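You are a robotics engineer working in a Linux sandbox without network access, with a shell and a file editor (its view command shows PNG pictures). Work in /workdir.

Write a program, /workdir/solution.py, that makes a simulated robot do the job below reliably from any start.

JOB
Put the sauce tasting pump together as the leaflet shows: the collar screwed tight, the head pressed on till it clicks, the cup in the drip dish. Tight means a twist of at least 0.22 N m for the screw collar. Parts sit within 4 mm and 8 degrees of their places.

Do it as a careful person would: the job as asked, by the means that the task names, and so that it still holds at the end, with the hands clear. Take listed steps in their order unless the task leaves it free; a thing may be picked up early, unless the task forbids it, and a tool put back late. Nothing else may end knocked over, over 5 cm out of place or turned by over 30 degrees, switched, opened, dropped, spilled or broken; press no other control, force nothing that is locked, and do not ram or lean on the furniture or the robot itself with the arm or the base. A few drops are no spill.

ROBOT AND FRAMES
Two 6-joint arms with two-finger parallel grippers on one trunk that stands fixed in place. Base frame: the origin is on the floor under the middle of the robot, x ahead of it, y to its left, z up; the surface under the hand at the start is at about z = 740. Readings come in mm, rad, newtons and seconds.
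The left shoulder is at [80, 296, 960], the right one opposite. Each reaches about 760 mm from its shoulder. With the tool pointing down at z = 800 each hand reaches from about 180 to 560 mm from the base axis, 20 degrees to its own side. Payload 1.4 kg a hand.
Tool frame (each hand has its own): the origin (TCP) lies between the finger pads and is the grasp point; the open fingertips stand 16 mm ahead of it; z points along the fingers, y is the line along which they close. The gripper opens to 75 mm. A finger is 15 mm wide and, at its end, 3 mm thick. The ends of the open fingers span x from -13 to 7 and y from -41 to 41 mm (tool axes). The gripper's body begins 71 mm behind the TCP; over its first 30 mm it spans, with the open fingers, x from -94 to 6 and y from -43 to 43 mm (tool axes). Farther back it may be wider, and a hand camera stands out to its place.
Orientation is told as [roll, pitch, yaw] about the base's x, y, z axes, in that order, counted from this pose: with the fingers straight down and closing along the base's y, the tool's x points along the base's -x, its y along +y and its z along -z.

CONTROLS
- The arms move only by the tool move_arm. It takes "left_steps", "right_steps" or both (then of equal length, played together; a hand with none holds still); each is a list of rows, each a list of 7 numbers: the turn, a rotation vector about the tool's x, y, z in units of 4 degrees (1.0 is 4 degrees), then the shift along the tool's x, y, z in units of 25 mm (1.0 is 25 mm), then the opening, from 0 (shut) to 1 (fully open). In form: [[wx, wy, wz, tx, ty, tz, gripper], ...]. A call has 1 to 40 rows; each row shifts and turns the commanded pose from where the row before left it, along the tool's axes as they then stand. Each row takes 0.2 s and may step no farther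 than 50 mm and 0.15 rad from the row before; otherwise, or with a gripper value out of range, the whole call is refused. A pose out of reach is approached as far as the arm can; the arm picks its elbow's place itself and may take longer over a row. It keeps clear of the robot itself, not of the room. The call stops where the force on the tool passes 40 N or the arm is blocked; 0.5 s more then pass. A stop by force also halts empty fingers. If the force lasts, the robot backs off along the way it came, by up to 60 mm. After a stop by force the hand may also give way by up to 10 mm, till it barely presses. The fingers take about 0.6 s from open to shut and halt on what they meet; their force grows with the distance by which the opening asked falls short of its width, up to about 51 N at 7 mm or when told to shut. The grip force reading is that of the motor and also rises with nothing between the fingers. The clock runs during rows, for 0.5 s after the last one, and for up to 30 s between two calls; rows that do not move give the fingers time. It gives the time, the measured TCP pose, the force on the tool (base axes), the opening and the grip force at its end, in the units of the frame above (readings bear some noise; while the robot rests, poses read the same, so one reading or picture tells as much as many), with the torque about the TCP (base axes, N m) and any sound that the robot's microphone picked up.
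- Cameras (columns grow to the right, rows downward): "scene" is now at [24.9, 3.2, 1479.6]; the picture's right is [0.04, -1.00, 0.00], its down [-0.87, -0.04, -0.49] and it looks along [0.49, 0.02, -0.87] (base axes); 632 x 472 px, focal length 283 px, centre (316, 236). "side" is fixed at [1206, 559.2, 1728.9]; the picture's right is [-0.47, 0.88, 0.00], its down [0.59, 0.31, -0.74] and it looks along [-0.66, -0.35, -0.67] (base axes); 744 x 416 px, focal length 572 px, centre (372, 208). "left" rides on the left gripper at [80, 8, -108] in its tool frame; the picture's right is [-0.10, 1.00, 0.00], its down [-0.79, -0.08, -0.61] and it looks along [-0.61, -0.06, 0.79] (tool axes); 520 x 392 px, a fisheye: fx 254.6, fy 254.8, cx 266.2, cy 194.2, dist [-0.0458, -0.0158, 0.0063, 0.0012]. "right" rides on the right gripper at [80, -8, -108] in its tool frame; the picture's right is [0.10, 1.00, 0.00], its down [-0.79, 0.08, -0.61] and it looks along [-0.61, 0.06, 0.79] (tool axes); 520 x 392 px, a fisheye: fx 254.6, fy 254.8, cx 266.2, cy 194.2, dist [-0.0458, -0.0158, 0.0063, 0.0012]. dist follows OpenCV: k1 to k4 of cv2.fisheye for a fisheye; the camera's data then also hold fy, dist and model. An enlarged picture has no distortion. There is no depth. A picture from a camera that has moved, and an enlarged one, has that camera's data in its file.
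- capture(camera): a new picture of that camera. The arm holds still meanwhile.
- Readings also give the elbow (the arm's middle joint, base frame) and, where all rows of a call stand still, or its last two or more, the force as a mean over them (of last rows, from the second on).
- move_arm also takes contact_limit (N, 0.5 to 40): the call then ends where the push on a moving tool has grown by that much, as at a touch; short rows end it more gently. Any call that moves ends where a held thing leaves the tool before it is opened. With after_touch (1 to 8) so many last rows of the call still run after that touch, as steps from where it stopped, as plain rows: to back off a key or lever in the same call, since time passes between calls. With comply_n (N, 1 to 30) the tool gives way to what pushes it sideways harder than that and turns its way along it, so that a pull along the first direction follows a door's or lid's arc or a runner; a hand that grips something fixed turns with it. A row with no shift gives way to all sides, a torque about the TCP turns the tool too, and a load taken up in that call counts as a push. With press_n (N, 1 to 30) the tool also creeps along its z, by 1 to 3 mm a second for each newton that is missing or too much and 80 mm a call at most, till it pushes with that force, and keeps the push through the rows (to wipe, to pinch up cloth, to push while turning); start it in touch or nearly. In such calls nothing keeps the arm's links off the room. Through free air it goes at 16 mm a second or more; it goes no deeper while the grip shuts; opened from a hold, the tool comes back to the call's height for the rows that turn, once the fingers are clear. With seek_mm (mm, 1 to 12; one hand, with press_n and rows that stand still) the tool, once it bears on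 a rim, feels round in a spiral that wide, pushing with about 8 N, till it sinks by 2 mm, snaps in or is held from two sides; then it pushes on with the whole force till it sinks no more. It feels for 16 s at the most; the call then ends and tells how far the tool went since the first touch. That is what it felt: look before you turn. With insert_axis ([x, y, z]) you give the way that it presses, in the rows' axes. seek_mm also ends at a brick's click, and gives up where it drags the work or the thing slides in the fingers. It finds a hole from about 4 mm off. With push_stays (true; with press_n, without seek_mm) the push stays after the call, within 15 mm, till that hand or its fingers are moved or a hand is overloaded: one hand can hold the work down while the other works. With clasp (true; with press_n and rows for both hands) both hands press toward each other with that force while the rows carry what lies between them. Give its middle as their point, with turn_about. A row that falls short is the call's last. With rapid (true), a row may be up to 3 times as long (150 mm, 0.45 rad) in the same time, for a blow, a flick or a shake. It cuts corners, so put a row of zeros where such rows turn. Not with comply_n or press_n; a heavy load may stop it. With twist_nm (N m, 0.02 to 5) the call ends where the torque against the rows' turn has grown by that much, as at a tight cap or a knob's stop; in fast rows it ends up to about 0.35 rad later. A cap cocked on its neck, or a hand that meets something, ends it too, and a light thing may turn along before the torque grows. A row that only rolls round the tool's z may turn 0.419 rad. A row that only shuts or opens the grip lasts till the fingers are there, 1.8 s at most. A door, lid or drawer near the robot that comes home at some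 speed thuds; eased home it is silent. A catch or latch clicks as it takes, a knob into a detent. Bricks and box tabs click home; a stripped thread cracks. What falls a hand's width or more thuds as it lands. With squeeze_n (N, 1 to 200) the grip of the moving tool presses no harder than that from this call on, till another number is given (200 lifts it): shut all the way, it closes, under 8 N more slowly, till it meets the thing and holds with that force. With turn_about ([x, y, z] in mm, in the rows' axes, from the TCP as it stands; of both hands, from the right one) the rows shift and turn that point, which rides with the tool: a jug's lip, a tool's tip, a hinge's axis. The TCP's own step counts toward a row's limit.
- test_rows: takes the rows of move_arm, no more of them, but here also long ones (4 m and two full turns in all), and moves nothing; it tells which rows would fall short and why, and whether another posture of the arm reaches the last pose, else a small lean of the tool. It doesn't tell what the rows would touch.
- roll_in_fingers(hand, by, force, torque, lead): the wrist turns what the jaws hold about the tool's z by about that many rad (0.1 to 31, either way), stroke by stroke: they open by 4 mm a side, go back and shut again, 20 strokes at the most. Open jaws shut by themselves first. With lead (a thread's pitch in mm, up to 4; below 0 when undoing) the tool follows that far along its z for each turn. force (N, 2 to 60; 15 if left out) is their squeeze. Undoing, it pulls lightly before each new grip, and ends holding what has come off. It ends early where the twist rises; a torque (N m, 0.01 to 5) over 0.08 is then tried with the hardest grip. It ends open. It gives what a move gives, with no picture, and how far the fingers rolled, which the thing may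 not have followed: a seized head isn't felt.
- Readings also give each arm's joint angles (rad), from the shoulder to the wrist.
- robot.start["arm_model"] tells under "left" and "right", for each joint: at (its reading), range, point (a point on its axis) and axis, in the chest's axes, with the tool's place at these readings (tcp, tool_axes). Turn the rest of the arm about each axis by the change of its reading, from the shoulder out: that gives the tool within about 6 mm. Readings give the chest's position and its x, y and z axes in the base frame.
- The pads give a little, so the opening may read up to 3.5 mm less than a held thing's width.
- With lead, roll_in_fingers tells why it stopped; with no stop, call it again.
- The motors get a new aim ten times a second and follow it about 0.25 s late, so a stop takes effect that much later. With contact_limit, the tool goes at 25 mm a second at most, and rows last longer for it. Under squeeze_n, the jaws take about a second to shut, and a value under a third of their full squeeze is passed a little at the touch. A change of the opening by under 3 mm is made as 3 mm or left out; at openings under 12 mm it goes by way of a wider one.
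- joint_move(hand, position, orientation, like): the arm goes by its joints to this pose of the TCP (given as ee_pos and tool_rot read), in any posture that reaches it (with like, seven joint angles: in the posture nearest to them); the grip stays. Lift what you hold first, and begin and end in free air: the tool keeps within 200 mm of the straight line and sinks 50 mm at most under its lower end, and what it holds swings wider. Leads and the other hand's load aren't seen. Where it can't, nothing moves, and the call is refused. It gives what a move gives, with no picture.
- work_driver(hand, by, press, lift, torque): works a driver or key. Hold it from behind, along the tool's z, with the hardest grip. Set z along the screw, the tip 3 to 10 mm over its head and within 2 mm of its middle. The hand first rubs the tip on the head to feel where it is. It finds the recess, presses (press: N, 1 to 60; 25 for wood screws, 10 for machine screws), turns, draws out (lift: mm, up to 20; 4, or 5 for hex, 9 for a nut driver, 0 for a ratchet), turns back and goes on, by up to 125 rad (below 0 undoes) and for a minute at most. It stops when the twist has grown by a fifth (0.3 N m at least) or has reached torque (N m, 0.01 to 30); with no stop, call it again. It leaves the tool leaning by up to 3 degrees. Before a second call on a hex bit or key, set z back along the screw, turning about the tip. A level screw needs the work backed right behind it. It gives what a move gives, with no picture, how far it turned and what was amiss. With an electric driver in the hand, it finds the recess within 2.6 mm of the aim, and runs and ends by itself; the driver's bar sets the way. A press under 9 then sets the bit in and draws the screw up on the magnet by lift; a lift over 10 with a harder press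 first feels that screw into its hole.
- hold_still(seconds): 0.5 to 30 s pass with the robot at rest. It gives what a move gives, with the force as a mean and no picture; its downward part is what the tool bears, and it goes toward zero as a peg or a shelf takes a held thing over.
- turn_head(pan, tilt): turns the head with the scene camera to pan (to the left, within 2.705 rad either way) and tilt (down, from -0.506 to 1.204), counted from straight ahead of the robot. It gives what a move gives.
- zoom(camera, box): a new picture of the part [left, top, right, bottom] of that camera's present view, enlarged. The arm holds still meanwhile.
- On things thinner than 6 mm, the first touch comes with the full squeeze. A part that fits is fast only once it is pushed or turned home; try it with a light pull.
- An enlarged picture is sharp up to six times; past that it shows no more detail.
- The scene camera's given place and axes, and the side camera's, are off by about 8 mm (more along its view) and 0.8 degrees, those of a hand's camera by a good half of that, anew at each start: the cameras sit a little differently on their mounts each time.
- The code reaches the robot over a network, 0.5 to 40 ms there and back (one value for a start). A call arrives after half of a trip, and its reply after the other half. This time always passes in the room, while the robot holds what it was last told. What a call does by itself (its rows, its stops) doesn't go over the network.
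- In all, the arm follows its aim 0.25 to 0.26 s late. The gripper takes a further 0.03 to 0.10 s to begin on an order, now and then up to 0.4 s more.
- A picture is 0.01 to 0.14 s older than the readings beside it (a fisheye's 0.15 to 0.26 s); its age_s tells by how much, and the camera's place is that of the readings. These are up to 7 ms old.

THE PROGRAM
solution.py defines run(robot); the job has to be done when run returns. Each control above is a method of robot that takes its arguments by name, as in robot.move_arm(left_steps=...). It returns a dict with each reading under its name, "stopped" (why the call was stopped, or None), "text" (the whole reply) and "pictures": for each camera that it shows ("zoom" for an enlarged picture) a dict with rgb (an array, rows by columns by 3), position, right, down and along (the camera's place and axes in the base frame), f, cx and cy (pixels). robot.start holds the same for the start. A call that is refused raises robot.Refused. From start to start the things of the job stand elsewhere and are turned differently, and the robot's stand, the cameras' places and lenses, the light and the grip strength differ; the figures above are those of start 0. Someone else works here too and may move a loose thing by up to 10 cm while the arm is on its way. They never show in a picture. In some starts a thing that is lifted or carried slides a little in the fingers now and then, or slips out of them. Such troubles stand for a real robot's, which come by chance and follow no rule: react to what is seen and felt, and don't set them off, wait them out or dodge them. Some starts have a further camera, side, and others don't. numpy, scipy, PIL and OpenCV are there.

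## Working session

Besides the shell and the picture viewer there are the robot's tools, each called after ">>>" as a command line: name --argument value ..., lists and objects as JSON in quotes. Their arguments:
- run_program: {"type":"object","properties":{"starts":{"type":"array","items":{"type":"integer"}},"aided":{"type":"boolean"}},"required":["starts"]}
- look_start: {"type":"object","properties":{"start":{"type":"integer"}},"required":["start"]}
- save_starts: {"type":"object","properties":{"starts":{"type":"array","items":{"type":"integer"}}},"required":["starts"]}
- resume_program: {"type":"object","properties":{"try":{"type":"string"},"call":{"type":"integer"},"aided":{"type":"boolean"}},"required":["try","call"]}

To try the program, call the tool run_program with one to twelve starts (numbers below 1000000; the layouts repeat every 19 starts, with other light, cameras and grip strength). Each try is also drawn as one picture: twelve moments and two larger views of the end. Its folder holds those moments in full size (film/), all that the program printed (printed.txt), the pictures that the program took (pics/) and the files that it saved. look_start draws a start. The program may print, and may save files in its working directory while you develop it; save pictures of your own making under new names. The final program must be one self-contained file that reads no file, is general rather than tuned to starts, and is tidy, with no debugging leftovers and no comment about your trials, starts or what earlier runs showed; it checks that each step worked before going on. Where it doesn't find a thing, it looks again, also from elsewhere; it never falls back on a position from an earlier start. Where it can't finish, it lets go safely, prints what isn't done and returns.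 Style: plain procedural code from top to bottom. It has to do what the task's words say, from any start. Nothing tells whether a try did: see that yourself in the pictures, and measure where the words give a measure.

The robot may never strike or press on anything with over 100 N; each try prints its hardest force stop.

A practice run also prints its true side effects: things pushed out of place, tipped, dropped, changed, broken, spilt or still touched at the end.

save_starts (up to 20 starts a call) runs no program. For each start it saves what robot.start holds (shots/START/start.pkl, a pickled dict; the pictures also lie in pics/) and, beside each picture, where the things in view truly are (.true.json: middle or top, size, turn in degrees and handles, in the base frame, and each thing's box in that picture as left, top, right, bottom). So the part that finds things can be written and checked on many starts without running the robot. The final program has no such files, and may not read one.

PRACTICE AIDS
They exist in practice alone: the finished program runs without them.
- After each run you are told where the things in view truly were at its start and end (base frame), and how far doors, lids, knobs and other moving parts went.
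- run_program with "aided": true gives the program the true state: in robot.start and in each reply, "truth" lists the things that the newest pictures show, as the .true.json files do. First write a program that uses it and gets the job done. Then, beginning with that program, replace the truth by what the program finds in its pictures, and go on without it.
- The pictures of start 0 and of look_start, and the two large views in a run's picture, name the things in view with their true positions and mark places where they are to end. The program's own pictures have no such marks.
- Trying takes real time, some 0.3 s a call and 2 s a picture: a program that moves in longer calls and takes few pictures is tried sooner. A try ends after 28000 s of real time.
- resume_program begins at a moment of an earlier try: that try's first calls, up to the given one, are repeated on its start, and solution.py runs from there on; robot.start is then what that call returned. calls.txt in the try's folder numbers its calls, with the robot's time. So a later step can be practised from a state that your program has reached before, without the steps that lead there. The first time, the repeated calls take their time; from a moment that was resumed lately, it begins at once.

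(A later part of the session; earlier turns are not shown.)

```bash
cd /workdir; cat src/a_geom.py src/b_shapes.py
```

```text
"""Puts the sauce tasting pump together in the leaflet's order.

Things are found by laying the outlines of their known shapes on the edges in the pictures.
Poses are 4 x 4 matrices in the base frame, in mm. A part's own z axis points up when it is fitted.
"""
from contextlib import suppress
from types import SimpleNamespace as Record

import cv2
import numpy as np
from scipy.sparse.csgraph import shortest_path
from scipy.spatial.distance import cdist
from scipy.spatial.transform import Rotation

TABLE = 740.0
DEG = np.pi / 180
EYE = np.eye(4)
UP = np.array([0.0, 0.0, 1.0])
SIDE = {"left": 1, "right": -1}
OTHER = {"left": "right", "right": "left"}
state = Record()
rng = np.random.default_rng(0)
inv = np.linalg.inv
norm = np.linalg.norm


class Trouble(Exception):
    """A step did not work out."""


class NoWay(Trouble):
    """An arm has no clear way to where it should go."""


# ---------------------------------------------------------------- poses

def shift(x=0.0, y=0.0, z=0.0):
    xyz = np.stack(np.broadcast_arrays(x, y, z), -1)
    T = np.tile(EYE, xyz.shape[:-1] + (1, 1))
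    T[..., :3, 3] = xyz
    return T


def spin(axis, angle):
    i, j = ("xyz".index(axis) + 1) % 3, ("xyz".index(axis) + 2) % 3
    T = np.tile(EYE, np.shape(angle) + (1, 1))
    T[..., i, i] = T[..., j, j] = np.cos(angle)
    T[..., j, i] = np.sin(angle)
    T[..., i, j] = -np.sin(angle)
    return T


def unit(v):
    return v / (norm(v, axis=-1, keepdims=True) + 1e-12)


def axes(position, x, z):
    """The pose at a position whose z axis is z and whose x axis is the nearest to x."""
    z = unit(np.asarray(z, float))
    y = unit(np.cross(z, x))
    T = np.tile(EYE, y.shape[:-1] + (1, 1))
    T[..., :3, :] = np.stack(np.broadcast_arrays(np.cross(y, z), y, z, position), -1)
    return T


def carry(T, points):
    return np.asarray(points, float) @ np.swapaxes(T[..., :3, :3], -1, -2) + T[..., None, :3, 3]


def spot(T, x=0.0, y=0.0, z=0.0):
    return T[..., :3, :3] @ [x, y, z] + T[..., :3, 3]


def nudged(T, motion):
    """T turned about its own origin and shifted by motion = (rotation vector, shift), in base axes."""
    out = T.copy()
    out[:3, :3] = cv2.Rodrigues(np.array(motion[:3], float))[0] @ T[:3, :3]
    out[:3, 3] += motion[3:]
    return out


def motion_between(A, B):
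    R = B[:3, :3] @ A[:3, :3].T
    sine = (R - R.T)[[2, 0, 1], [1, 2, 0]] / 2
    return np.concatenate([unit(sine) * np.arctan2(norm(sine), (np.trace(R) - 1) / 2), B[:3, 3] - A[:3, 3]])


def lever(offset):
    """Turns a motion about one point into the same motion about the point at this offset from it."""
    return np.block([[np.eye(3), np.zeros((3, 3))], [np.cross(np.eye(3), offset).T, np.eye(3)]])


def spread(lean, turn, across, height, pivot=(0, 0, 0)):
    """A pose's covariance from degrees of lean and turn about a pivot off its origin, and mm sideways and up."""
    root = lever(-np.array(pivot, float)) * [lean * DEG, lean * DEG, turn * DEG, across, across, height]
    return root @ root.T


def along(offset):
    """The covariance of a pose that is in doubt by this offset, either way."""
    return np.outer(np.r_[0, 0, 0, offset], np.r_[0, 0, 0, offset])


# ---------------------------------------------------------------- shapes

def sections(rows):
    """Rows of (z, radius) or (z, half length, half width, corner radius[, middle x, middle y])."""
    return np.array([(r[0], r[1], r[1], r[1], 0, 0) if len(r) == 2 else (*r, 0, 0)[:6] for r in rows], float)


def solid(outer, inner=(), at=EYE, soft=(), clear=False):
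    """A body lofted through its sections, less a hollow. Sections listed as soft show no edge."""
    return Record(kind="solid", outer=sections(outer), inner=sections(inner), at=at, soft=soft, clear=clear)


def wire(points, radius):
    return Record(kind="wire", line=np.array(points, float), radius=radius)


def block(x, y, z):
    """A box from the given ranges of x, y and z."""
    half, middle = (np.ptp(x) / 2, np.ptp(y) / 2), (np.mean(x), np.mean(y))
    return solid([(height, *half, 0.2, *middle) for height in z])


def peg(x, y, radius, height, bore=0.0):
    hollow = [(9, bore), (height, bore)] if bore else ()
    return solid([(8, radius), (height, radius)], hollow, shift(x, y))


def hulls(shape):
    """Upright rounded boxes that enclose a shape: (pose, half sizes, corner radius)."""
    out = []
    for piece in shape:
        if piece.kind == "ball":
            out.append((EYE, np.full(3, piece.radius), piece.radius))
        elif piece.kind == "wire":
            for a, b in zip(piece.line, piece.line[1:]):
                half = np.array([piece.radius, piece.radius, norm(b - a) / 2 + piece.radius / 2])
                out.append((axes((a + b) / 2, [0.1, 1, 0], b - a), half, piece.radius))
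        else:
            for a, b in zip(piece.outer, piece.outer[1:]):
                wide = a if a[1] > b[1] else b
                if b[0] - a[0] > 0.1:
                    middle = shift(wide[4], wide[5], (a[0] + b[0]) / 2)
                    out.append((piece.at @ middle, np.array([*wide[1:3], (b[0] - a[0]) / 2]), wide[3]))
    return out


def hull_distance(T, half, corner, points):
    local = np.abs((points - T[:3, 3]) @ T[:3, :3])
    dx, dy, dz = local[..., 0] - half[0] + corner, local[..., 1] - half[1] + corner, local[..., 2] - half[2]
    flat = np.hypot(np.maximum(dx, 0), np.maximum(dy, 0)) + np.minimum(np.maximum(dx, dy), 0) - corner
    return np.hypot(np.maximum(flat, 0), np.maximum(dz, 0)) + np.minimum(np.maximum(flat, dz), 0)


def within(loft, points):
    a, b, r, x, y = (np.interp(points[:, 2], loft[:, 0], loft[:, k]) for k in range(1, 6))
    dx, dy = np.maximum(np.abs(points[:, 0] - x) - a + r, 0), np.maximum(np.abs(points[:, 1] - y) - b + r, 0)
    return (points[:, 2] >= loft[0, 0]) & (points[:, 2] <= loft[-1, 0]) & (dx * dx + dy * dy <= r * r)


def inside(shape, points):
    hit = np.zeros(points.shape[:-1], bool)
    for piece in shape:
        if piece.kind == "solid":
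            local, loft = (points - piece.at[:3, 3]) @ piece.at[:3, :3], piece.outer
            wide = (loft[:, 1:3] + np.abs(loft[:, 4:])).max(0)
            near = (local[..., 2] >= loft[0, 0]) & (local[..., 2] <= loft[-1, 0])
            near &= (np.abs(local[..., 0]) <= wide[0]) & (np.abs(local[..., 1]) <= wide[1])
            if near.any():
                near[near] = within(loft, local[near])
                if len(piece.inner):
                    near[near] = ~within(piece.inner, local[near])
                hit |= near
        elif piece.kind == "wire" and piece.radius > 2:
            hit |= cdist(points.reshape(-1, 3), resample(piece.line, 3)).min(1).reshape(hit.shape) < piece.radius + 1
    return hit


ANGLES = np.concatenate([np.linspace(0, np.pi / 2, 25) + k * np.pi / 2 for k in range(4)])
QUADRANTS = np.repeat([[1, 1], [-1, 1], [-1, -1], [1, -1]], 25, axis=0)
RADIAL = np.stack([np.cos(ANGLES), np.sin(ANGLES), 0 * ANGLES], 1)
RAY_STEPS = np.concatenate([np.arange(0.8, 6, 0.8), np.arange(6, 40, 1.5), np.arange(40, 130, 3.0)])[:, None]


def ring(z, a, b, corner, x, y):
    return np.column_stack([QUADRANTS * [a - corner, b - corner] + [x, y], 0 * ANGLES + z]) + corner * RADIAL


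def resample(line, step, least=1):
    arc = np.r_[0, np.cumsum(norm(np.diff(line[:, :3], axis=0), axis=1))]
    count = max(least, int(arc[-1] / step))
    where = (np.arange(count) + 0.5) * arc[-1] / count
    return np.stack([np.interp(where, arc, column) for column in line.T], 1)


def solid_edges(piece, eye, step):
    """Rows of (point, tangent, outward normal) along a solid's rims and along its outline for this eye."""
    eye, out = (eye - piece.at[:3, 3]) @ piece.at[:3, :3], []
    for loft, sign in ((piece.outer, 1), (piece.inner, -1)):
        rings = [ring(*row) for row in loft]
        for k, points in enumerate(rings):
            if sign * (k + 1) not in piece.soft:
                rim = resample(np.column_stack([np.vstack([points, points[:1]]), np.r_[ANGLES, 2 * np.pi]]), step, 8)
                normal = np.stack([np.cos(rim[:, 3]), np.sin(rim[:, 3]), 0 * rim[:, 3]], 1)
                out.append(np.stack([rim[:, :3], np.cross(UP, normal), sign * normal], 1))
        for low, high in zip(rings, rings[1:]):
            normals = np.cross(np.cross(UP, RADIAL), high - low)
            facing = (normals * (eye - low)).sum(1)
            flips = (facing[:-1] * facing[1:] < 0) & (np.arange(99) % 25 != 24) & (high[0, 2] - low[0, 2] > 0.3)
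            for i in np.flatnonzero(flips):
                share = facing[i] / (facing[i] - facing[i + 1])
                ends = np.array([r[i] + share * (r[i + 1] - r[i]) for r in (low, high)])
                line = resample(ends, step)
                out.append(np.stack(np.broadcast_arrays(line, unit(ends[1] - ends[0]), sign * unit(normals[i])), 1))
    out = np.vstack(out) @ piece.at[:3, :3].T
    out[:, 0] += piece.at[:3, 3]
    return out


def ball_edges(piece, eye, step):
    """A steel ball's outline and, if it lies in the open, the horizon that it mirrors."""
    level = unit(resample(RADIAL, step / piece.radius, 16))
    loops = [level @ axes(0, [1, 0.1, 0], eye)[:3, :3].T] + [unit(level + unit(eye))] * piece.in_open
    return np.vstack([np.stack([piece.radius * n, unit(np.roll(n, 1, 0) - np.roll(n, -1, 0)), n], 1) for n in loops])


def contour(shape, eye, step):
    """Points and tangents of the edges that an eye at this place, in the shape's frame, can see."""
    out = []
    for piece in shape:
        if piece.kind == "solid":
            edges = solid_edges(piece, eye, step)
        elif piece.kind == "ball":
            edges = ball_edges(piece, eye, step)
        else:
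            line = resample(np.hstack([piece.line, np.gradient(piece.line, axis=0)]), step)
            tangent = unit(line[:, 3:])
            normal = unit(np.cross(tangent, eye - line[:, :3]))
            edges = np.vstack([np.stack([line[:, :3] + piece.radius * n, tangent, n], 1) for n in (normal, -normal)])
        rays = (edges[:, :1] + 0.15 * edges[:, 2:]) + unit(eye - edges[:, :1]) * RAY_STEPS
        screens = [other for other in shape if other.kind == "solid" and (other is piece or not other.clear)]
        out.append(edges[~inside(screens, rays).any(1)])
    return np.vstack(out)[:, 0], np.vstack(out)[:, 1]
def cup_shape(narrowing=1.0, at=EYE):
    """The thin cup, which turns oval in a grip."""
    outer, inner = ([(z, r * narrowing, r, r * narrowing) for z, r in rows]
                    for rows in (((0, 15.6), (34.5, 21.2), (34.51, 22.2), (36, 22.2)), ((1, 14.8), (36, 20.9))))
    return [solid(outer, inner, at, soft=(2, 3))]


COIL = np.linspace(0, 8, 129)
SHAPES = {
    "jar": [solid([(0, 28, 28, 8), (82.2, 28, 28, 8), (85.5, 21.25)], [(3, 18.55), (85.5, 18.55)],
                  soft=(1, 3, -1, -2), clear=True),
            solid([(85.5, 21.25), (105, 21.25)], [(85.5, 18.55), (105, 18.55)], soft=(-1,)),
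            solid([(0, 26.6, 26.6, 9.8)])],
    "barrel": [solid([(0, 4), (46, 4), (52, 13.1), (97.9, 13.1), (97.91, 20.5), (100.5, 20.5), (100.51, 13.5), (112, 13.5)],
                     [(54, 11.4), (112, 11.4)], soft=(-1,))],
    "ball": [Record(kind="ball", radius=6.0, in_open=True)],
    "spring": [wire(np.stack([8.25 * np.cos(2 * np.pi * COIL), 8.25 * np.sin(2 * np.pi * COIL),
                              np.interp(COIL, [0, 1, 7, 8], [0.8, 2.5, 33.5, 35.2])], 1), 0.77)],
    "piston": [solid([(0, 10), (14.7, 10), (14.71, 5.45), (65.1, 5.45), (67, 4.5)], soft=(4,))],
    "collar": [solid([(0, 25.7), (15.9, 25.6), (15.91, 17.7), (29, 16)], [(26, 6.15), (29, 6.15)], soft=(-1,))],
    "head": [solid([(0, 10.5), (25.2, 10.5), (25.21, 18.5), (27, 19), (29.5, 19), (32, 17.5)], soft=(2, 4, 5)),
             wire([(12, 0, 18.4), (64, 0, 16.6), (67, 0, 16), (69.7, 0, 14.2), (71.4, 0, 11.6), (72, 0, 8.5), (72, 0, 2)], 4)],
    "dish": [solid([(0, 28.7, 25, 2.5), (16, 30, 26, 4.3)], [(3.2, 26.5, 22.3, 1), (16, 27.9, 23.7, 3.5)])],
    "cup": cup_shape(),
    "stand": [solid([(z, 77.7, 75, 0.2, -33.2) for z in (0, 9.5)], soft=(1,)),
              solid([(9.5, 33.1, 33.1, 0.2), (39.8, 32.35, 32.35, 0.2)], [(9.5, 29.75, 29.75, 0.2), (39.8, 30.3, 30.3, 0.2)]),
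              solid([(z, 29.65, 33.7, 0.2) for z in (9.5, 14.75)], [(z, 28, 32.05, 0.2) for z in (9.5, 14.75)], shift(-73.4)),
              solid([(0, 9.8, 29.4, 0.2)], at=shift(-32.8, 0, 24.25) @ spin("y", -90 * DEG))],
    "board": [solid([(0, 85, 115, 2.7), (8, 85, 115, 2.7)]), peg(45, 75, 11, 54, 4), peg(45, 0, 14, 14.5, 9.5),
              peg(45, -75, 5, 22), peg(-45, 75, 5, 22), peg(-45, 0, 7, 16, 3.2)],
    "leaflet": [solid([(z, 0.3, half, 0.2) for z in heights], at=spin("y", 29 * DEG), clear=True)
                for half, heights in ((210, (0, 305)), (202, (8, 96, 184, 272)), (101, (8, 272)), (0.3, (8, 272)))],
}
HULLS = {name: hulls(shape) for name, shape in SHAPES.items()}
HULLS["spring"] = hulls([solid([(0, 9), (36, 9)])])
HULLS["leaflet"] = hulls([solid([(z, 9, 218, 1) for z in (0, 313)], at=spin("y", 29 * DEG)),
                          block((-12, 190), (-218, 218), (0, 14))])
HULLS["dish"] = hulls([block((-30, 30), (-26, 26), (0, 3.2))]
                      + [block((x - 1, x + 1), (-26, 26), (0, 16)) for x in (-29, 29)]
                      + [block((-30, 30), (y - 1, y + 1), (0, 16)) for y in (-25, 25)])
MIDDLES = {"jar": (0, 0, 52), "barrel": (0, 0, 56), "ball": (0, 0, 0), "spring": (0, 0, 18), "piston": (0, 0, 33),
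           "collar": (0, 0, 14), "head": (28, 0, 16), "dish": (0, 0, 8), "cup": (0, 0, 18), "stand": (-30, 0, 15),
           "board": (0, 0, 8), "leaflet": (76, 0, 132)}
FINGER = np.array([(-58, -93, 25), (-43, -58, 20), (-30, -40.5, 15.3), (-11.5, -26, 7.6), (0, -19, 5.6), (8, -12.25, 4.2),
                   (13, -7.7, 3.3), (15.7, -5, 2.8)])
FINGER_BACK = 5.6


def finger_shapes(opening):
    """Both fingers in the tool frame; FINGER lists height, slanted edge and thickness."""
    return [solid([(z, (FINGER_BACK - x) / 2, thick / 2, 0.1, (FINGER_BACK + x) / 2, side * (opening + thick) / 2)
                   for z, x, thick in FINGER], soft=range(len(FINGER))) for side in (1, -1)]
```

```bash
cd /workdir; cat src/c_vision.py src/d_arm.py
```

```text
# ---------------------------------------------------------------- edges in pictures

BINS = 12


def make_view(picture, camera_pose):
    """A picture with its sharp edges (soft shadows are played down) and their strength by direction."""
    image = np.sqrt(picture["rgb"].astype(np.float32) + 4)
    (gx, gy), (wide_x, wide_y) = ([cv2.Sobel(cv2.GaussianBlur(image, (0, 0), blur), -1, k, 1 - k, scale=1 / 8)
                                   for k in (1, 0)] for blur in (0.8, 2.8))
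    energy = (gx * gx + gy * gy).mean(2)
    sharp = 1.5 * np.clip(1 - np.sqrt((wide_x ** 2 + wide_y ** 2).mean(2) / (energy + 1e-6)), 0, 1)
    gain = sharp[..., None] / max(0.17, 3.5 * float(np.sqrt(np.percentile(energy, 35))))
    gx, gy = gx * gain, gy * gain
    xx, xy, yy = (gx * gx).mean(2), (gx * gy).mean(2), (gy * gy).mean(2)
    layers = []
    for angle in np.arange(BINS) * np.pi / BINS:
        c, s = float(np.cos(angle)), float(np.sin(angle))
        across = np.maximum(xx * c * c + 2 * xy * c * s + yy * s * s, 0)
        layer = np.tanh(np.maximum(np.sqrt(across) - np.sqrt(np.maximum(xx + yy - across, 0)), 0))
        layers.append(cv2.GaussianBlur(cv2.dilate(layer, np.ones((3, 3))), (0, 0), 1.0))
    return Record(T=camera_pose, f=picture["f"], middle=np.array([picture["cx"], picture["cy"]]) - 0.5,
                  size=np.array(image.shape[1::-1]), rgb=picture["rgb"], gx=gx, gy=gy, layers=np.array(layers),
                  blockers={})


def project(view, points):
    local = (points - view.T[:3, 3]) @ view.T[:3, :3]
    return view.middle + view.f * local[..., :2] / np.maximum(local[..., 2:], 1)


def in_frame(view, pixels, border=3):
    return ((pixels > border) & (pixels < view.size - 1 - border)).all(-1)


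def sample(image, pixels):
    pixels = pixels.astype(np.float32)
    return cv2.remap(image, pixels[..., 0], pixels[..., 1], cv2.INTER_LINEAR)


def shape_of(name):
    if name == "cup" and name in state.held:
        return cup_shape(np.clip(state.width[state.held[name]] / 43, 0.8, 1), axes(0, state.known[name][1, :3], UP))
    if name == "ball" and name in state.known and middle_of(name)[2] > TABLE + 30:
        return [Record(kind="ball", radius=6.0, in_open=False)]
    return finger_shapes(state.width[name]) if name in SIDE else SHAPES[name]


def visible_edges(view, name, T, spacing=5):
    """The contour of a thing at T, in its own frame, without what other things hide or the frame cuts off."""
    eye = spot(inv(T) @ view.T)
    points, tangents = contour(shape_of(name), eye, spacing * norm(eye) / view.f)
    world = carry(T, points)
    seen = in_frame(view, project(view, world))
    rays = world[:, None] + unit(spot(view.T) - world)[:, None] * RAY_STEPS
    for other, (shape, pose) in view.blockers.items():
        if other != name:
            seen[seen] = ~inside(shape, (rays[seen] - pose[:3, 3]) @ pose[:3, :3]).any(1)
    return points[seen], tangents[seen], seen.mean()


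def pixels_and_normals(view, T, points, tangents):
    pixels = project(view, carry(T, points))
    return pixels, unit(project(view, carry(T, points + 0.1 * tangents)) - pixels)[:, ::-1] * [-1, 1]


def direction_bins(normals):
    return np.round(np.arctan2(normals[:, 1], normals[:, 0]) * BINS / np.pi).astype(int) % BINS


def pixel_gradient(view, T, points):
    """How the pixels of these points change with a motion of T: an array of 2 x 6 matrices."""
    local = (points - view.T[:3, 3]) @ view.T[:3, :3]
    rows = view.T[:3, :2].T - (local[:, :2] / local[:, 2:])[..., None] * view.T[:3, 2]
    rows = rows * (view.f / local[:, 2])[:, None, None]
    return np.concatenate([np.cross((points - spot(T))[:, None], rows), rows], -1)


def surprise(prior, cov, T):
    drift = motion_between(prior, T)
    return drift @ np.linalg.solve(cov, drift)


def add_window(total, image, pixel):
    """Adds the part of an image that lies about a pixel."""
    u, v = np.round(pixel).astype(int) - len(total) // 2
    window = image[max(v, 0):max(v + len(total), 0), max(u, 0):max(u + len(total), 0)]
    total[max(-v, 0):max(-v, 0) + window.shape[0], max(-u, 0):max(-u, 0) + window.shape[1]] += window


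def slide_onto_edges(view, T, points, tangents, cov, against):
    """T moved across the view, as far as its covariance allows, to where its edges match best, and that match."""
    pixels, normals = pixels_and_normals(view, T, points, tangents)
    middle = points.mean(0, keepdims=True)
    gradient = pixel_gradient(view, T, carry(T, middle))[0]
    pixel_cov = gradient @ cov @ gradient.T
    span = int(min(3 * np.sqrt(pixel_cov.diagonal().max()), 150)) + 2
    score = np.zeros((2 * span + 1, 2 * span + 1), np.float32)
    for pixel, k in zip(pixels, direction_bins(normals)):
        add_window(score, view.layers[k], pixel)
    add_window(score, -len(points) * against, project(view, spot(T)))
    (a, b), (_, c), offsets = *inv(pixel_cov + np.eye(2)), np.arange(-span, span + 1.0)
    score = score / len(points) - 0.005 * (a * offsets ** 2 + 2 * b * np.outer(offsets, offsets) + c * offsets[:, None] ** 2)
    goal = project(view, carry(T, middle))[0] + np.unravel_index(score.argmax(), score.shape)[::-1] - span
    for _ in range(3):
        T = nudged(T, cov @ gradient.T @ np.linalg.solve(pixel_cov, goal - project(view, carry(T, middle))[0]))
    return T, score.max()


def settle_on_edges(view, name, T, prior, cov, widths=(4, 3, 2, 2, 1.3, 1, 1)):
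    """Moves a thing from T till its edges lie on those of the picture.

    Returns the pose, the share of its edges that match (less if they all run one way), and what the picture
    alone says about the pose: rows whose product with (motion from T, 1) is the misfit.
    """
    stiffness = np.eye(7)
    stiffness[1:, 1:] = inv(cov)
    for stage, width in enumerate(widths):
        if stage % 4 == 0:
            points, tangents, share = visible_edges(view, name, T)
        if len(points) < 12:
            return Record(T=T, quality=0.0, share=0.0)
        pixels, normals = pixels_and_normals(view, T, points, tangents)
        steps = np.arange(-np.ceil(2.5 * width) - 1, np.ceil(2.5 * width) + 1.1, 0.5)
        probes = pixels[:, None] + normals[:, None] * steps[:, None]
        gx, gy, (nx, ny) = sample(view.gx, probes), sample(view.gy, probes), normals.T[..., None, None]
        across, askew = (np.sqrt((g * g).mean(-1)) for g in (gx * nx + gy * ny, gx * ny - gy * nx))
        edge = np.maximum(across - askew, 0)
        peak = (edge[:, 1:-1] >= edge[:, :-2]) & (edge[:, 1:-1] > edge[:, 2:])
        best = np.argmax(peak * np.tanh(edge[:, 1:-1] / 2.4) * np.exp(-steps[1:-1] ** 2 / (2 * width ** 2)), 1)
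        before, top, after = (edge[np.arange(len(edge)), best + k] for k in range(3))
        miss = -steps[best + 1] - 0.25 * np.clip((before - after) / np.minimum(before - 2 * top + after, -1e-6), -1, 1)
        strength = np.tanh(top) ** 2 * peak[np.arange(len(edge)), best]
        world = carry(T, points)
        swelling = ((pixels - pixels.mean(0)) * normals).sum(1) * 0.15 / norm(world.std(0))
        J = np.column_stack([swelling, np.einsum("ni,nij->nj", normals, pixel_gradient(view, T, world))])
        drift, left = np.r_[0, motion_between(prior, T)], miss
        for _ in range(4):
            weight = 0.5 * strength / (1 + (left / (0.6 * width)) ** 2) ** 2
            step = -np.linalg.solve(J.T @ (J * weight[:, None]) + stiffness, J.T @ (weight * miss) + stiffness @ drift)
            left = miss + J @ step
        T = nudged(T, step[1:])
    rows = np.column_stack([J, miss + J[:, 1:] @ step[1:]]) * np.sqrt(weight)[:, None]
    rows = np.linalg.qr(np.vstack([rows, np.eye(8)[0]]), mode="r")[1:7, 1:]
    match, facing = strength * np.exp(-left ** 2 / 3), (normals @ RADIAL[:50:4, :2].T) ** 4
    weakest = ((match @ facing + 2 * match.mean()) / (facing.sum(0) + 2)).min()
    return Record(T=T, quality=min(match.mean(), 2.2 * weakest), share=share, rows=rows, middle=world.mean(0))


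def clutter(view, name, T):
    """For each pixel, how much speaks against a ball there: a spring's coils match its outline, but go on beyond."""
    if name != "ball" or not shape_of(name)[0].in_open:
        return np.zeros(view.size[::-1], np.float32)
    radius = 6 * view.f / ((spot(T) - spot(view.T)) @ view.T[:3, 2])
    distance = np.hypot(*np.mgrid[(slice(-int(1.7 * radius) - 1, int(1.7 * radius) + 2),) * 2]) / radius
    halo = (np.abs(distance - 1.5) < 0.2).astype(np.float32)
    return 2 * np.maximum(cv2.filter2D(view.layers.max(0), -1, halo / max(halo.sum(), 1)) - 0.6, 0)


def sight(view, name, T, cov):
    """The best fit of a thing that is expected at T with this covariance."""
    points, tangents, _ = visible_edges(view, name, T)
    if len(points) < 12:
        return Record(T=T, quality=0.0, share=0.0)
    points, tangents = points[::len(points) // 120 + 1], tangents[::len(points) // 120 + 1]
    gradients = pixel_gradient(view, T, carry(T, points))
    mean = gradients.mean(0)
    unslid = cov - cov @ mean.T @ np.linalg.solve(mean @ cov @ mean.T + 0.01 * np.eye(2), mean @ cov)
    blur = np.sqrt(np.einsum("nij,jk,nik->n", gradients, unslid, gradients).mean())
    motions = rng.multivariate_normal(np.zeros(6), unslid, int(np.clip(5 * blur - 8, 0, 60)), check_valid="ignore")
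    against = clutter(view, name, T)
    starts = [slide_onto_edges(view, nudged(T, motion), points, tangents, cov, against) for motion in [np.zeros(6), *motions]]
    starts.sort(key=lambda start: -start[1])
    fits = [settle_on_edges(view, name, start, T, cov) for start, _ in starts[:2 + len(starts) // 15]]
    for fit in fits:
        fit.quality -= sample(against, project(view, spot(fit.T))[None, None]).item()
    return max(fits, key=lambda fit: fit.quality - 0.003 * surprise(T, cov, fit.T))


# ---------------------------------------------------------------- the arms

LOWEST = np.array([-2.58, -1.535, 0.33, -1.536, 0.035, -2.059])
HIGHEST = np.array([3.0, 2.059, 3.054, 1.536, 3.107, 2.059])
PARKED = np.array([-0.5, -0.1, 1.55, 1.2, np.pi / 2, 0.0])
FLANGE = spin("y", 90 * DEG) @ shift(44, 0, 166.3)
DOWN = spin("y", np.pi)
CAMERA = {hand: axes([80, 7.8 * s, -108.2], [-0.098 * s, 0.995, 0], [-0.609, -0.06 * s, 0.791])
          for hand, s in SIDE.items()}
# An arm's errors, in order: each joint's offset, sag, sine term, cosine term and play, then the camera's mount.
PLAY, PLAY_SIZE, MOUNT = slice(23, 29), 0.002, slice(29, 35)
ERROR_MEANS = np.r_[np.zeros(6), 0.001, 0.001, 0.012, 0.014, 0.014, np.zeros(24)]
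ERROR_SIZES = np.r_[0.015, [0.035] * 5, 0.002, 0.002, 0.005, 0.004, 0.002, [0.015] * 12, [PLAY_SIZE] * 6,
                    [0.006] * 3, 3, 3, 7]


def links(hand, q):
    """Frames at joints 2 to 6 and of the tool, for one set of joint angles or many."""
    s, q = SIDE[hand], np.moveaxis(q, -1, 0)
    upper = shift(60, 300 * s, 960) @ spin("z", -s * q[0]) @ shift(20) @ spin("y", q[1])
    fore = upper @ shift(z=264) @ spin("y", q[2] - np.pi / 2)
    wrist = fore @ shift(245, 0, 60) @ spin("y", q[3])
    swivel = wrist @ shift(74) @ spin("z", s * (q[4] - np.pi / 2))
    roll = swivel @ spin("x", -s * q[5])
    return upper, fore, wrist, swivel, roll, roll @ FLANGE


def solve_joints(hand, T):
    """Joint angles for tool poses; an elbow angle of zero marks a pose that is too far."""
    s, roll = SIDE[hand], T @ inv(FLANGE)
    x, y, z = np.moveaxis(spot(roll) - [60, 300 * s, 960], -1, 0)
    heading = np.arctan2(y, x)
    M = spin("z", -heading) @ roll
    pitch = np.arctan2(-M[..., 2, 0], M[..., 0, 0])
    out, up, fore = np.hypot(x, y) - 20 - 74 * np.cos(pitch), z + 74 * np.sin(pitch), np.hypot(245, 60)
    bend = np.arccos(np.clip((out ** 2 + up ** 2 - 264 ** 2 - fore ** 2) / (2 * 264 * fore), -1, 1))
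    shoulder = np.pi / 2 - np.arctan2(up, out) - np.arctan2(fore * np.sin(bend), 264 + fore * np.cos(bend))
    elbow = (bend + np.arctan2(60, 245)) * (bend > 0)
    return np.stack([-s * heading, shoulder, elbow, pitch - shoulder - elbow + np.pi / 2,
                     np.pi / 2 + s * np.arcsin(np.clip(M[..., 1, 0], -1, 1)),
                     -s * np.arctan2(-M[..., 1, 2], M[..., 1, 1])], -1)


def joint_error(hand, q, known=None):
    """True less read joint angles."""
    errors, s = (known or state.known)[hand], SIDE[hand]
    upper, fore, wrist, swivel, roll, tool = links(hand, q)
    masses = [(1.2, spot(upper, z=132)), (1.0, spot(fore, 122, 0, 30)), (0.4, spot(swivel)),
              (0.35, spot(swivel, 30)), (0.6, spot(tool, -35, 0, -85))]
    loads = [0 * q[..., 0]]
    for k, (T, axis, sign) in enumerate([(upper, 1, 1), (fore, 1, 1), (wrist, 1, 1), (swivel, 2, s), (roll, 0, -s)]):
        arm = sum(mass * (place - T[..., :3, 3]) for mass, place in masses[k:])
        loads.append(0.00981 * sign * (arm[..., 0] * T[..., 1, axis] - arm[..., 1] * T[..., 0, axis]))
    sag = np.stack(loads, -1) * np.r_[0, errors[6:11]]
    return errors[:6] + sag + np.sin(q) * errors[11:17] + np.cos(q) * errors[17:23] + errors[PLAY]


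def reading(hand):
    """The tool's pose as the arm itself reckons it."""
    roll, pitch, yaw = state.reply[hand + "_tool_rot"]
    return shift(*state.reply[hand + "_ee_pos"]) @ spin("z", yaw) @ spin("y", pitch) @ spin("x", roll) @ DOWN


def joints_now(hand, known=None):
    return state.joints[hand] + joint_error(hand, state.joints[hand], known)


def as_read(hand, q):
    return q - joint_error(hand, q - joint_error(hand, q - joint_error(hand, q)))


def tool_now(hand, known=None):
    return links(hand, joints_now(hand, known))[-1]


def camera_mount(hand, known=None):
    return CAMERA[hand] @ nudged(EYE, (known or state.known)[hand][MOUNT])


def joint_slack(hand, q):
    """How far, in rad, these true joint angles are from the nearest stop and from the wrist's dead centre."""
    read = q - joint_error(hand, q)
    slack = np.minimum(np.minimum(read - LOWEST, HIGHEST - read).min(-1), q[..., 2] - LOWEST[2])
    return np.minimum(slack, 1.3 - np.abs(q[..., 4] - np.pi / 2))


# ---------------------------------------------------------------- what is believed
# state.known holds each arm's errors, the scene camera's pose and the pose of each thing that has been found
# (in the tool frame while it is held). state.doubt is their joint covariance. Each sighting corrects them all.

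SLOTS = {"left": np.arange(35), "right": np.arange(35, 70),
         **{name: 70 + 6 * k + np.arange(6) for k, name in enumerate(["scene", *SHAPES])}}


def pose_of(name, known=None):
    known = known or state.known
    if name in SIDE:
        return tool_now(name, known)
    return tool_now(state.held[name], known) @ known[name] if name in state.held else known[name]


def camera_now(camera, known=None):
    return pose_of(camera, known) @ (camera_mount(camera, known) if camera in SIDE else EYE)


def standing_things():
    return {name: T for name, T in state.known.items() if name in SHAPES and name not in state.held}


def assume(key, value, cov):
    """Replaces a belief by a new one that is independent of all the others."""
    state.known[key] = value
    state.doubt[SLOTS[key]] = state.doubt[:, SLOTS[key]] = 0
    loosen(key, cov)


def loosen(key, cov):
    state.doubt[np.ix_(SLOTS[key], SLOTS[key])] += cov


def forget(name):
    state.known.pop(name, None)
    state.held.pop(name, None)


def shake_play(hand, travelled):
    """What was learnt about the play of a joint fades as that joint moves."""
    kept, slots = np.exp(-np.abs(travelled) / 0.03), SLOTS[hand][PLAY]
    state.known[hand][PLAY] *= kept
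    state.doubt[slots] *= kept[:, None]
    state.doubt[:, slots] *= kept
    state.doubt[slots, slots] += (1 - kept ** 2) * PLAY_SIZE ** 2


def changed(value, step):
    return nudged(value, step) if value.ndim == 2 else value + step


def apparent(view, name, known=None):
    return view.T @ inv(camera_now(view.camera, known)) @ pose_of(name, known)


def expectation(view, name):
    """Where a thing should appear in a view, and how that changes with each belief."""
    T, H = apparent(view, name), np.zeros((6, len(state.doubt)))
    for key in {view.camera, name, state.held.get(name, name)}:
        for column, step in zip(SLOTS[key], 1e-4 * np.eye(len(SLOTS[key]))):
            known = {**state.known, key: changed(state.known[key], step)}
            H[:, column] = motion_between(T, apparent(view, name, known)) / 1e-4
    return T, H


def correct(A, misfit, noise):
    """A step of the Kalman filter, for a misfit that changes with the beliefs by A."""
    total = A @ state.doubt @ A.T + noise
    gain = np.linalg.solve(total, A @ state.doubt).T
    state.known = {key: changed(value, -gain[SLOTS[key]] @ misfit) for key, value in state.known.items()}
    state.doubt -= gain @ total @ gain.T
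    state.doubt = (state.doubt + state.doubt.T) / 2


def learn(view, fit, T, H):
    """Corrects all beliefs by a fit of the thing that was expected at T."""
    rows = fit.rows[:, :6]
    flaws = spread(0.3, 0.3, 0.12, 0.12, fit.middle - spot(fit.T)) + along(0.005 * (fit.middle - spot(view.T)))
    correct(rows @ H, fit.rows @ np.r_[motion_between(fit.T, T), 1], rows @ flaws @ rows.T + np.eye(6))


def settle_upright(name, height):
    """Corrects all beliefs by the fact that a thing stands upright at this height."""
    T = pose_of(name)
    A = np.eye(len(state.doubt))[SLOTS[name][[0, 1, 5]]]
    correct(A, [-T[1, 2], T[0, 2], T[2, 3] - height], np.diag([0.1 * DEG, 0.1 * DEG, 0.15]) ** 2)
```

```bash
cd /workdir; cat src/e_clear.py src/f_move.py src/g_look.py
```

```text
# ---------------------------------------------------------------- keeping clear

HAND_BALLS = np.array(
    [(x, y, -74, 14) for x in np.linspace(-82, -5, 5) for y in (-32, -11, 11, 32)] + [(-80, 0, -93, 19)]
    + [(-44, 0, z, 31) for z in (-100, -120, -140)] + [(x, 0, -119, 10) for x in range(-5, 70, 14)]
    + [(85, y, -118, 20) for y in (-8, 8)], float)
LINK_BALLS = [np.array(balls, float) for balls in (
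    [(0, 0, 180, 55), (0, 0, 264, 60)],
    [(60, 0, 55, 55), (120, 0, 60, 48), (180, 0, 60, 48), (245, 0, 60, 50)],
    [(74, 0, 0, 42), (74, 0, 50, 42), (74, 0, 70, 42), (37, 0, 25, 42)])]
HAND_SHAPE = [block((-94, 6), (-43, 43), (-88, -57)), solid([(-170, 30), (-88, 30)], at=shift(-44)),
              block((70, 104), (-22, 22), (-134, -100)), block((-20, 70), (-10, 10), (-125, -113))]
TRUNK = hulls([block((-300, 158), (-435, 435), (795, 862)), solid([(860, 45), (1560, 45)]),
               *(solid([(860, 55), (990, 55)], at=shift(60, y)) for y in (300, -300))])
# What the robot keeps its arms out of, going by their readings.
KEEP_OUT = hulls([block((-300, 168), (-470, 470), (785, 864)),
                  *(solid([(860, 75), (1005, 75)], at=shift(60, y)) for y in (300, -300))])
# The fittings behind the work and the wall beside it, in the stand's frame.
ROOM = hulls([block((290, 900), (-900, 700), (0, 350)), block((-900, 900), (-900, -680), (0, 900))])


def hand_balls(opening):
    """Balls (x, y, z, radius) that fill the gripper, in the tool frame."""
    rows = []
    for z, count in ((14.3, 3), (9, 3), (3, 3), (-4, 4), (-12, 4), (-22, 4), (-34, 4), (-46, 4), (-59, 5)):
        edge, radius = np.interp(z, FINGER[:, 0], FINGER[:, 1]), np.interp(z, FINGER[:, 0], FINGER[:, 2]) / 2
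        places = np.linspace(edge + radius, FINGER_BACK + 1 - radius, count)
        rows += [(x, side * (opening / 2 + radius), z, radius) for x in places for side in (1, -1)]
    return np.vstack([rows, HAND_BALLS])


def part_balls(name, T):
    """Balls that fill a part at T."""
    rows = []
    for pose, half, corner in HULLS[name]:
        radius = norm(half[:2] - corner) + corner
        heights = np.linspace(-half[2], half[2], int(2 * half[2] / max(radius, 6)) + 2) * 0.8
        if radius < 15:
            rows += [(*spot(T @ pose, z=z), radius) for z in heights]
        else:
            rims = [ring(z, *(half[:2] - 4), max(corner - 4, 0), 0, 0)[::6] for z in heights]
            rows += [(*point, 5) for point in carry(T @ pose, np.vstack(rims))]
    return np.array(rows)


def arm_balls(hand, q, balls):
    """Centres and radii of the balls that fill an arm, with these balls riding on its tool."""
    frames = links(hand, q)
    centres = [carry(T, b[:, :3]) for T, b in zip((*frames[:3], frames[-1]), (*LINK_BALLS, balls))]
    return np.concatenate(centres, -2), np.concatenate([b[:, 3] for b in (*LINK_BALLS, balls)])


def riding_balls(hand):
    """The gripper's balls as it stands, and those of what it holds."""
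    held = [part_balls(name, state.known[name]) for name, holder in state.held.items() if holder == hand]
    return np.vstack([hand_balls(state.width[hand]), *held])


def obstacles(skip=(), moved=None, room=ROOM):
    """Hulls of the robot's trunk, the room and the known things, some skipped or taken as moved."""
    known = {**standing_things(), **(moved or {})}
    placed = [(T, HULLS[name]) for name, T in known.items() if name not in skip]
    placed += [(known["stand"], room)] if "stand" in known else []
    return TRUNK + [(T @ pose, half, corner) for T, boxes in placed for pose, half, corner in boxes]


def distance_to(boxes, centres, radii, horizon=60.0):
    """The least distance between each set of balls and these hulls, counted up to the horizon."""
    least = np.full(centres.shape[:-2], horizon)
    flat, each = centres.reshape(-1, 3), np.broadcast_to(radii, centres.shape[:-1]).ravel()
    for T, half, corner in boxes:
        extent = np.abs(T[:3, :3]) @ half + horizon
        near = np.flatnonzero(np.abs(flat[:, 2] - T[2, 3]) < extent[2] + each)
        near = near[(np.abs(flat[near, :2] - T[:2, 3]) < extent[:2] + each[near, None]).all(1)]
        np.minimum.at(least.reshape(-1), near // len(radii), hull_distance(T, half, corner, flat[near]) - each[near])
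    return least


def clearance(hand, q, balls, boxes, other_q=None):
    """How far the arm stays from the table, these hulls and the other arm, for each set of joint angles."""
    centres, radii = arm_balls(hand, q, balls)
    least = np.minimum(distance_to(boxes, centres, radii), (centres[..., 2] - radii).min(-1) - TABLE)
    least = np.minimum(least, distance_to(KEEP_OUT, *arm_balls(hand, q - joint_error(hand, q), balls)))
    other = OTHER[hand]
    theirs, sizes = arm_balls(other, joints_now(other) if other_q is None else other_q, riding_balls(other))
    apart = cdist(centres.reshape(-1, 3), theirs[sizes > 4]) - sizes[sizes > 4]
    return np.minimum(least, (apart.min(1).reshape(centres.shape[:-1]) - radii).min(-1) - 10)


# ---------------------------------------------------------------- moving
# state.aim holds the pose each arm was last told. The soft joints trail it, the more the harder the tool presses.

def take_reply(reply):
    state.reply = reply
    state.clicked |= "head" in state.held and "snap" in reply["text"].partition("heard:")[2]
    for hand in SIDE:
        joints = solve_joints(hand, reading(hand))
        shake_play(hand, joints - state.joints.get(hand, joints))
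        state.joints[hand], state.width[hand] = joints, reply[hand + "_opening"]
        if reply["stopped"] or f"{hand} hand out of reach" in reply["text"] or hand not in state.aim:
            state.aim[hand] = reading(hand)


def command(name, **arguments):
    try:
        take_reply(getattr(state.robot, name)(**arguments))
    except state.robot.Refused as refusal:
        raise Trouble(f"the robot refused a call: {refusal}")


def play(hand, aims, **options):
    """Leads an arm's aim through these poses."""
    for first in range(0, len(aims), 40):
        poses = np.array([state.aim[hand], *aims[first:first + 40]])
        steps = inv(poses[:-1]) @ poses[1:]
        turns = Rotation.from_matrix(steps[:, :3, :3]).as_rotvec() / (4 * DEG)
        rows = np.column_stack([turns, steps[:, :3, 3] / 25, np.full(len(steps), state.grip[hand])])
        command("move_arm", **{hand + "_steps": rows.tolist()}, **options)
        if state.reply["stopped"] or f"{hand} hand out of reach" in state.reply["text"]:
            raise Trouble(f"the {hand} arm was stopped: {state.reply['stopped'] or 'it cannot get there'}")
        state.aim[hand] = poses[-1]


def lag(hand):
    return motion_between(reading(hand), state.aim[hand])


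def eased(count):
    """Shares of a move after each of its rows, starting and ending gently."""
    pace = np.minimum(np.minimum(np.arange(count), np.arange(count)[::-1]) + 1, 3)
    return np.cumsum(pace) / pace.sum()


def sweep(hand, goal):
    """Goes to these true joint angles along a straight line in joint space."""
    start, end = solve_joints(hand, state.aim[hand]), as_read(hand, goal)
    poses = links(hand, np.linspace(start, end, 21))[-1]
    pace = np.abs([norm(motion_between(A, B).reshape(2, 3), axis=1) for A, B in zip(poses, poses[1:])]).max(0)
    count = int(20 * max(pace[0] / 0.13, pace[1] / 38)) + 3
    play(hand, links(hand, start + eased(count)[:, None] * (end - start))[-1])


def way_to(hand, T):
    """The change of the reading that brings the tool to T."""
    q = solve_joints(hand, T)
    if joint_slack(hand, q) < -0.005:
        raise Trouble(f"a place is out of the {hand} arm's reach")
    return motion_between(reading(hand), links(hand, as_read(hand, q))[-1])


def shove(hand, motion, pace=12.0):
    """Moves the aim along a straight line, by up to pace mm a row."""
    count = int(max(norm(motion[3:]) / pace, norm(motion[:3]) / 0.1) * 1.3) + 1
    play(hand, [nudged(state.aim[hand], motion * share) for share in eased(count)])


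def relax(hand):
    """Takes the push out of the arm."""
    shove(hand, -lag(hand))


def reach(hand, T, within_mm=0.7):
    """Takes the tool straight to T and takes up what the soft joints leave."""
    for _ in range(10):
        motion = way_to(hand, T)
        if norm(motion[3:]) < within_mm and norm(motion[:3]) < within_mm * DEG:
            break
        shove(hand, motion)
        if norm(lag(hand)[3:]) > 12:
            relax(hand)
            raise Trouble(f"the {hand} hand met something")


def lower(hand, T, step=3.0, press=7.0):
    """Takes the tool down to T, or till it trails its aim by press mm. Returns the height that is still missing."""
    while True:
        left = spot(tool_now(hand))[2] - T[2, 3]
        if left < 0.5 or -lag(hand)[5] > press:
            return left
        motion = way_to(hand, shift(z=left - min(step, left + 0.5)) @ T)
        motion[:5] *= 0.7
        motion[3:5] = np.clip(motion[3:5] + lag(hand)[3:5], -6, 6) - lag(hand)[3:5]
        shove(hand, motion)


def withdraw(hand, distance):
    """Backs the hand out in the plane of its fingers, along the way that gets it clearest."""
    tool, count = tool_now(hand), 120
    slants, tips = rng.normal(0, 0.3, (2, count)) * rng.random(count)
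    slants += rng.choice([0, 0.5, 1], count) * np.arctan2(tool[2, 0], -tool[2, 2])
    shares = np.linspace(0, 1, 9)[:, None] * rng.choice([1, 1, 0.6, 0.35], count)
    ways = (tool @ shift(distance * shares * np.sin(slants), 0, -distance * shares * np.cos(slants))
            @ spin("y", tips * shares ** 2))
    q = solve_joints(hand, ways)
    gaps = clearance(hand, q, riding_balls(hand), obstacles())
    score = gaps[-1] + 10 * np.minimum(gaps.min(0) - gaps[0], 0) - 10 * np.abs(tips)
    best = np.argmax(score + 1000 * np.minimum(joint_slack(hand, q[1:]).min(0) - 0.02, 0))
    play(hand, links(hand, as_read(hand, q[1:, best]))[-1])


def rise(hand, height):
    """Lifts the tool by this much, or as far as the arm can."""
    poses = shift(z=np.linspace(0, height, 8)) @ tool_now(hand)
    reachable = joint_slack(hand, solve_joints(hand, poses)) > 0
    shove(hand, way_to(hand, poses[max(np.cumprod(reachable).sum() - 1, 0)]) - lag(hand), 10)


def way_out(hand, q, balls, boxes, margin):
    """Joint angles that lead from q, step by step, to where the arm is clear by the margin."""
    way, gap = [q], clearance(hand, q, balls, boxes)
    for _ in range(6):
        if gap < margin:
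            motions = rng.normal(0, [0.12] * 3 + [35] * 3, (200, 6))
            ends = solve_joints(hand, np.array([nudged(links(hand, way[-1])[-1], motion) for motion in motions]))
            ends = ends[(joint_slack(hand, ends) > 0.05) & (norm(ends - way[-1], axis=1) < 0.8)]
            gaps = clearance(hand, np.linspace(way[-1], np.vstack([ends, way[-1]]), 11)[1:], balls, boxes)
            best = np.argmax(np.minimum(gaps[-1], margin + 5) + 0.3 * gaps.mean(0) + 8 * np.minimum(gaps.min(0) - gap, 0))
            if best < len(ends):
                way, gap = way + [ends[best]], gaps[-1, best]
    return way


def route(hand, goal, margin=30.0):
    """Joint angles to pass through, clear of everything known: the shortest way over random stations."""
    balls, boxes = riding_balls(hand), obstacles()
    for count, scatter, margin in ((0, 0, margin), (120, 0.25, margin), (200, 0.5, margin), (250, 0.8, 15), (250, 0.4, 12)):
        out, back = (way_out(hand, q, balls, boxes, margin) if count else [q] for q in (joints_now(hand), goal))
        ends = np.array([out[-1], back[-1]])
        extra = ends[0] + rng.random((count, 1)) * (ends[1] - ends[0]) + rng.normal(0, scatter, (count, 6))
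        extra = np.vstack([extra, PARKED])
        nodes = np.vstack([ends, extra[(joint_slack(hand, extra) > 0.05) & (clearance(hand, extra, balls, boxes) > margin)]])
        end_gaps, weights = clearance(hand, ends, balls, boxes), [1.5, 1.5, 1.2, 0.8, 0.6, 0.4]
        lengths, cleared = cdist(nodes * weights, nodes * weights) + 0.1, set()
        for _ in range(1 + count):
            before = shortest_path(lengths, indices=1, return_predecessors=True)[1]
            if before[0] < 0:
                break
            way = [0]
            while way[-1] != 1:
                way.append(before[way[-1]])
            legs = [leg for leg in zip(way, way[1:]) if leg not in cleared]
            if not legs:
                return [*out[1:], *nodes[way[1:-1]], *back[::-1]]
            a, b = legs[0]
            line = np.linspace(nodes[a], nodes[b], int(lengths[a, b] / 0.05) + 3)
            from_ends = cdist(spot(links(hand, line)[-1]), spot(links(hand, ends)[-1]))
            needed = np.minimum(margin, (np.minimum(end_gaps, 0.6 * end_gaps) - 1 + 0.15 * from_ends).min(1))
            if (clearance(hand, line, balls, boxes) > needed).all():
                cleared.add((a, b))
            else:
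                lengths[a, b] = lengths[b, a] = 0
    raise NoWay(f"there is no clear way for the {hand} arm")


def travel(hand, goal, margin=30.0):
    if np.abs(joints_now(hand) - goal).max() > 0.03:
        for station in route(hand, goal, margin):
            sweep(hand, station)


def park():
    for hand in sorted(SIDE, key=lambda hand: -tool_now(hand)[2, 3]):
        travel(hand, PARKED)


def set_fingers(hand, opening, squeeze=200):
    """Opens the fingers to so many mm, or shuts them with a squeeze of so many newtons."""
    state.grip[hand], state.squeezing[hand] = min(opening / 75, 1.0), squeeze < 200
    with suppress(Trouble):
        return play(hand, [state.aim[hand]] * 3, squeeze_n=squeeze)
    play(hand, [state.aim[hand]] * 3, squeeze_n=squeeze)


# ---------------------------------------------------------------- looking

def good_fit(name):
    """The share of a thing's edges that must match for it to count as seen."""
    return {"spring": 0.33, "ball": 0.37, "jar": 0.38, "cup": 0.36, "dish": 0.36, "stand": 0.5}.get(name, 0.42)


def photograph(camera, point, radius):
    """An enlarged view of the ball with this radius about a point."""
    lens = state.lenses[camera]
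    if camera != "scene":
        command("hold_still", seconds=0.5)
    local = spot(inv(camera_now(camera)), *point)
    if camera == "scene":
        middle, half = lens["f"] * local[:2] / local[2], lens["f"] * radius / local[2] * np.array([4 / 3, 1])
    else:
        angle = np.arctan2(norm(local[:2]), local[2])
        bent = angle * (1 + np.polyval([*lens["dist"][::-1], 0], angle ** 2))
        middle, half = lens["f"] * bent * unit(local[:2]), np.full(2, lens["f"] * radius / norm(local))
    size = np.array(lens["rgb"].shape[1::-1])
    half = np.minimum(half * max(1, size[0] / 12 / half[0]), size / 2)
    middle = np.clip(middle + [lens["cx"], lens["cy"]], half, size - half)
    box = np.round(np.r_[middle - half, middle + half]).astype(int).tolist()
    view = make_view(state.robot.zoom(camera=camera, box=box)["pictures"]["zoom"], camera_now(camera))
    view.camera = camera
    return view


def place_blockers(view):
    view.blockers = {name: (SHAPES[name], apparent(view, name)) for name in state.known if name in SHAPES}
    for hand in SIDE:
        shape = finger_shapes(state.width[hand]) + HAND_SHAPE * (hand != view.camera)
        view.blockers[hand] = (shape, apparent(view, hand))


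def recognise(view, name, allowance=None, strict=0.0, search=None):
    """Looks for a thing where it is believed to be, or within an allowance of that, and learns from it.

    A covariance to search within takes the place of the belief's own.
    Returns True if it is there, False if it is not, and None if too little of it would show.
    """
    place_blockers(view)
    T, H = expectation(view, name)
    extra = 0 if allowance is None else H[:, SLOTS[name]] @ allowance @ H[:, SLOTS[name]].T
    cov = (2 * H @ state.doubt @ H.T + extra if search is None else search) + spread(0.3, 0.3, 0.3, 0.3)
    fit = sight(view, name, T, cov)
    report(view, name, T, cov, fit)
    if fit.quality < good_fit(name) + strict or surprise(T, cov, fit.T) > 30:
        return False if fit.share > 0.25 else None
    if allowance is not None:
        loosen(name, allowance)
    learn(view, fit, T, H)
    return True


def middle_of(name):
    return spot(pose_of(name), *MIDDLES[name])


def size_of(name):
    return norm(part_balls(name, EYE)[:, :3] - MIDDLES[name], axis=1).max() + 6


def viewpoints(hand, point, directions, distance, scatter, count=12000):
    """Joint angles from which the hand's camera sees a point past its fingers, the best first."""
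    looks = unit(directions[rng.integers(len(directions), size=count)] + rng.normal(0, scatter, (count, 3)))
    ranges, offsets = distance * (1 + np.abs(rng.normal(0, 2 * scatter, count))), rng.normal(0, 0.15, (2, count))
    cameras = axes(point - looks * ranges[:, None], rng.normal(size=(count, 3)), looks)
    q = solve_joints(hand, cameras @ spin("x", -0.4 - np.abs(offsets[0]) / 2) @ spin("y", offsets[1])
                     @ inv(camera_mount(hand)))
    cost = 3 * cdist(looks, directions).min(1) + ranges / distance + 0.15 * norm(q - joints_now(hand), axis=1)
    good = np.flatnonzero(joint_slack(hand, q) > 0.08)
    lines = point - looks[good, None] * (ranges[good, None] * np.linspace(0.25, 1, 16))[..., None]
    theirs, sizes = arm_balls(OTHER[hand], joints_now(OTHER[hand]), HAND_BALLS)
    past_arm = (cdist(lines.reshape(-1, 3), theirs) - sizes).reshape(len(good), 16 * len(sizes)).min(1)
    good = good[np.minimum(distance_to(obstacles(), lines, np.zeros(16)), past_arm) > 12]
    return q[good[np.argsort(cost[good])[:400]]]


def look_from(hand, point, directions, distance, margin=30.0, coming=()):
    """Brings a hand's camera to where it looks at a point as nearly along one of these directions as it can.

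    It leaves room for the other arm's coming joint angles.
    """
    for scatter in (0.15, 0.3, 0.6):
        q = viewpoints(hand, point, unit(np.array(directions, float)), distance, scatter)
        for other_q in (None, *coming):
            q = q[clearance(hand, q, riding_balls(hand), obstacles(), other_q) > margin] if len(q) else q
        for _ in range(3):
            if len(q):
                with suppress(NoWay):
                    return travel(hand, q[0], margin)
                q = q[norm(q - q[0], axis=1) > 0.8]
    raise NoWay(f"the {hand} camera cannot get a view")


def calibrate(hand):
    """The hand looks at its own fingers, and at the stand from several sides."""
    count, s = 0, SIDE[hand]
    for x, y in ((0.3, -0.2), (0, 0.25), (0.7, -0.1), (0.1, -0.7), (0.6, -0.6)) * 2:
        look_from(hand, middle_of("stand"), [(x, s * y, -1)], 260 if count else 300, 30 if count else 55)
        if count < 2:
            set_fingers(hand, (75, 30)[count])
            recognise(photograph(hand, spot(tool_now(hand)), state.width[hand] / 2 + 24), hand)
            set_fingers(hand, 75)
        count += bool(recognise(photograph(hand, middle_of("stand"), 120 if count else 150), "stand"))
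        if count == 5:
            break
    travel(hand, PARKED)
    if count < 3:
        raise Trouble(f"the {hand} camera does not make out the stand")
```

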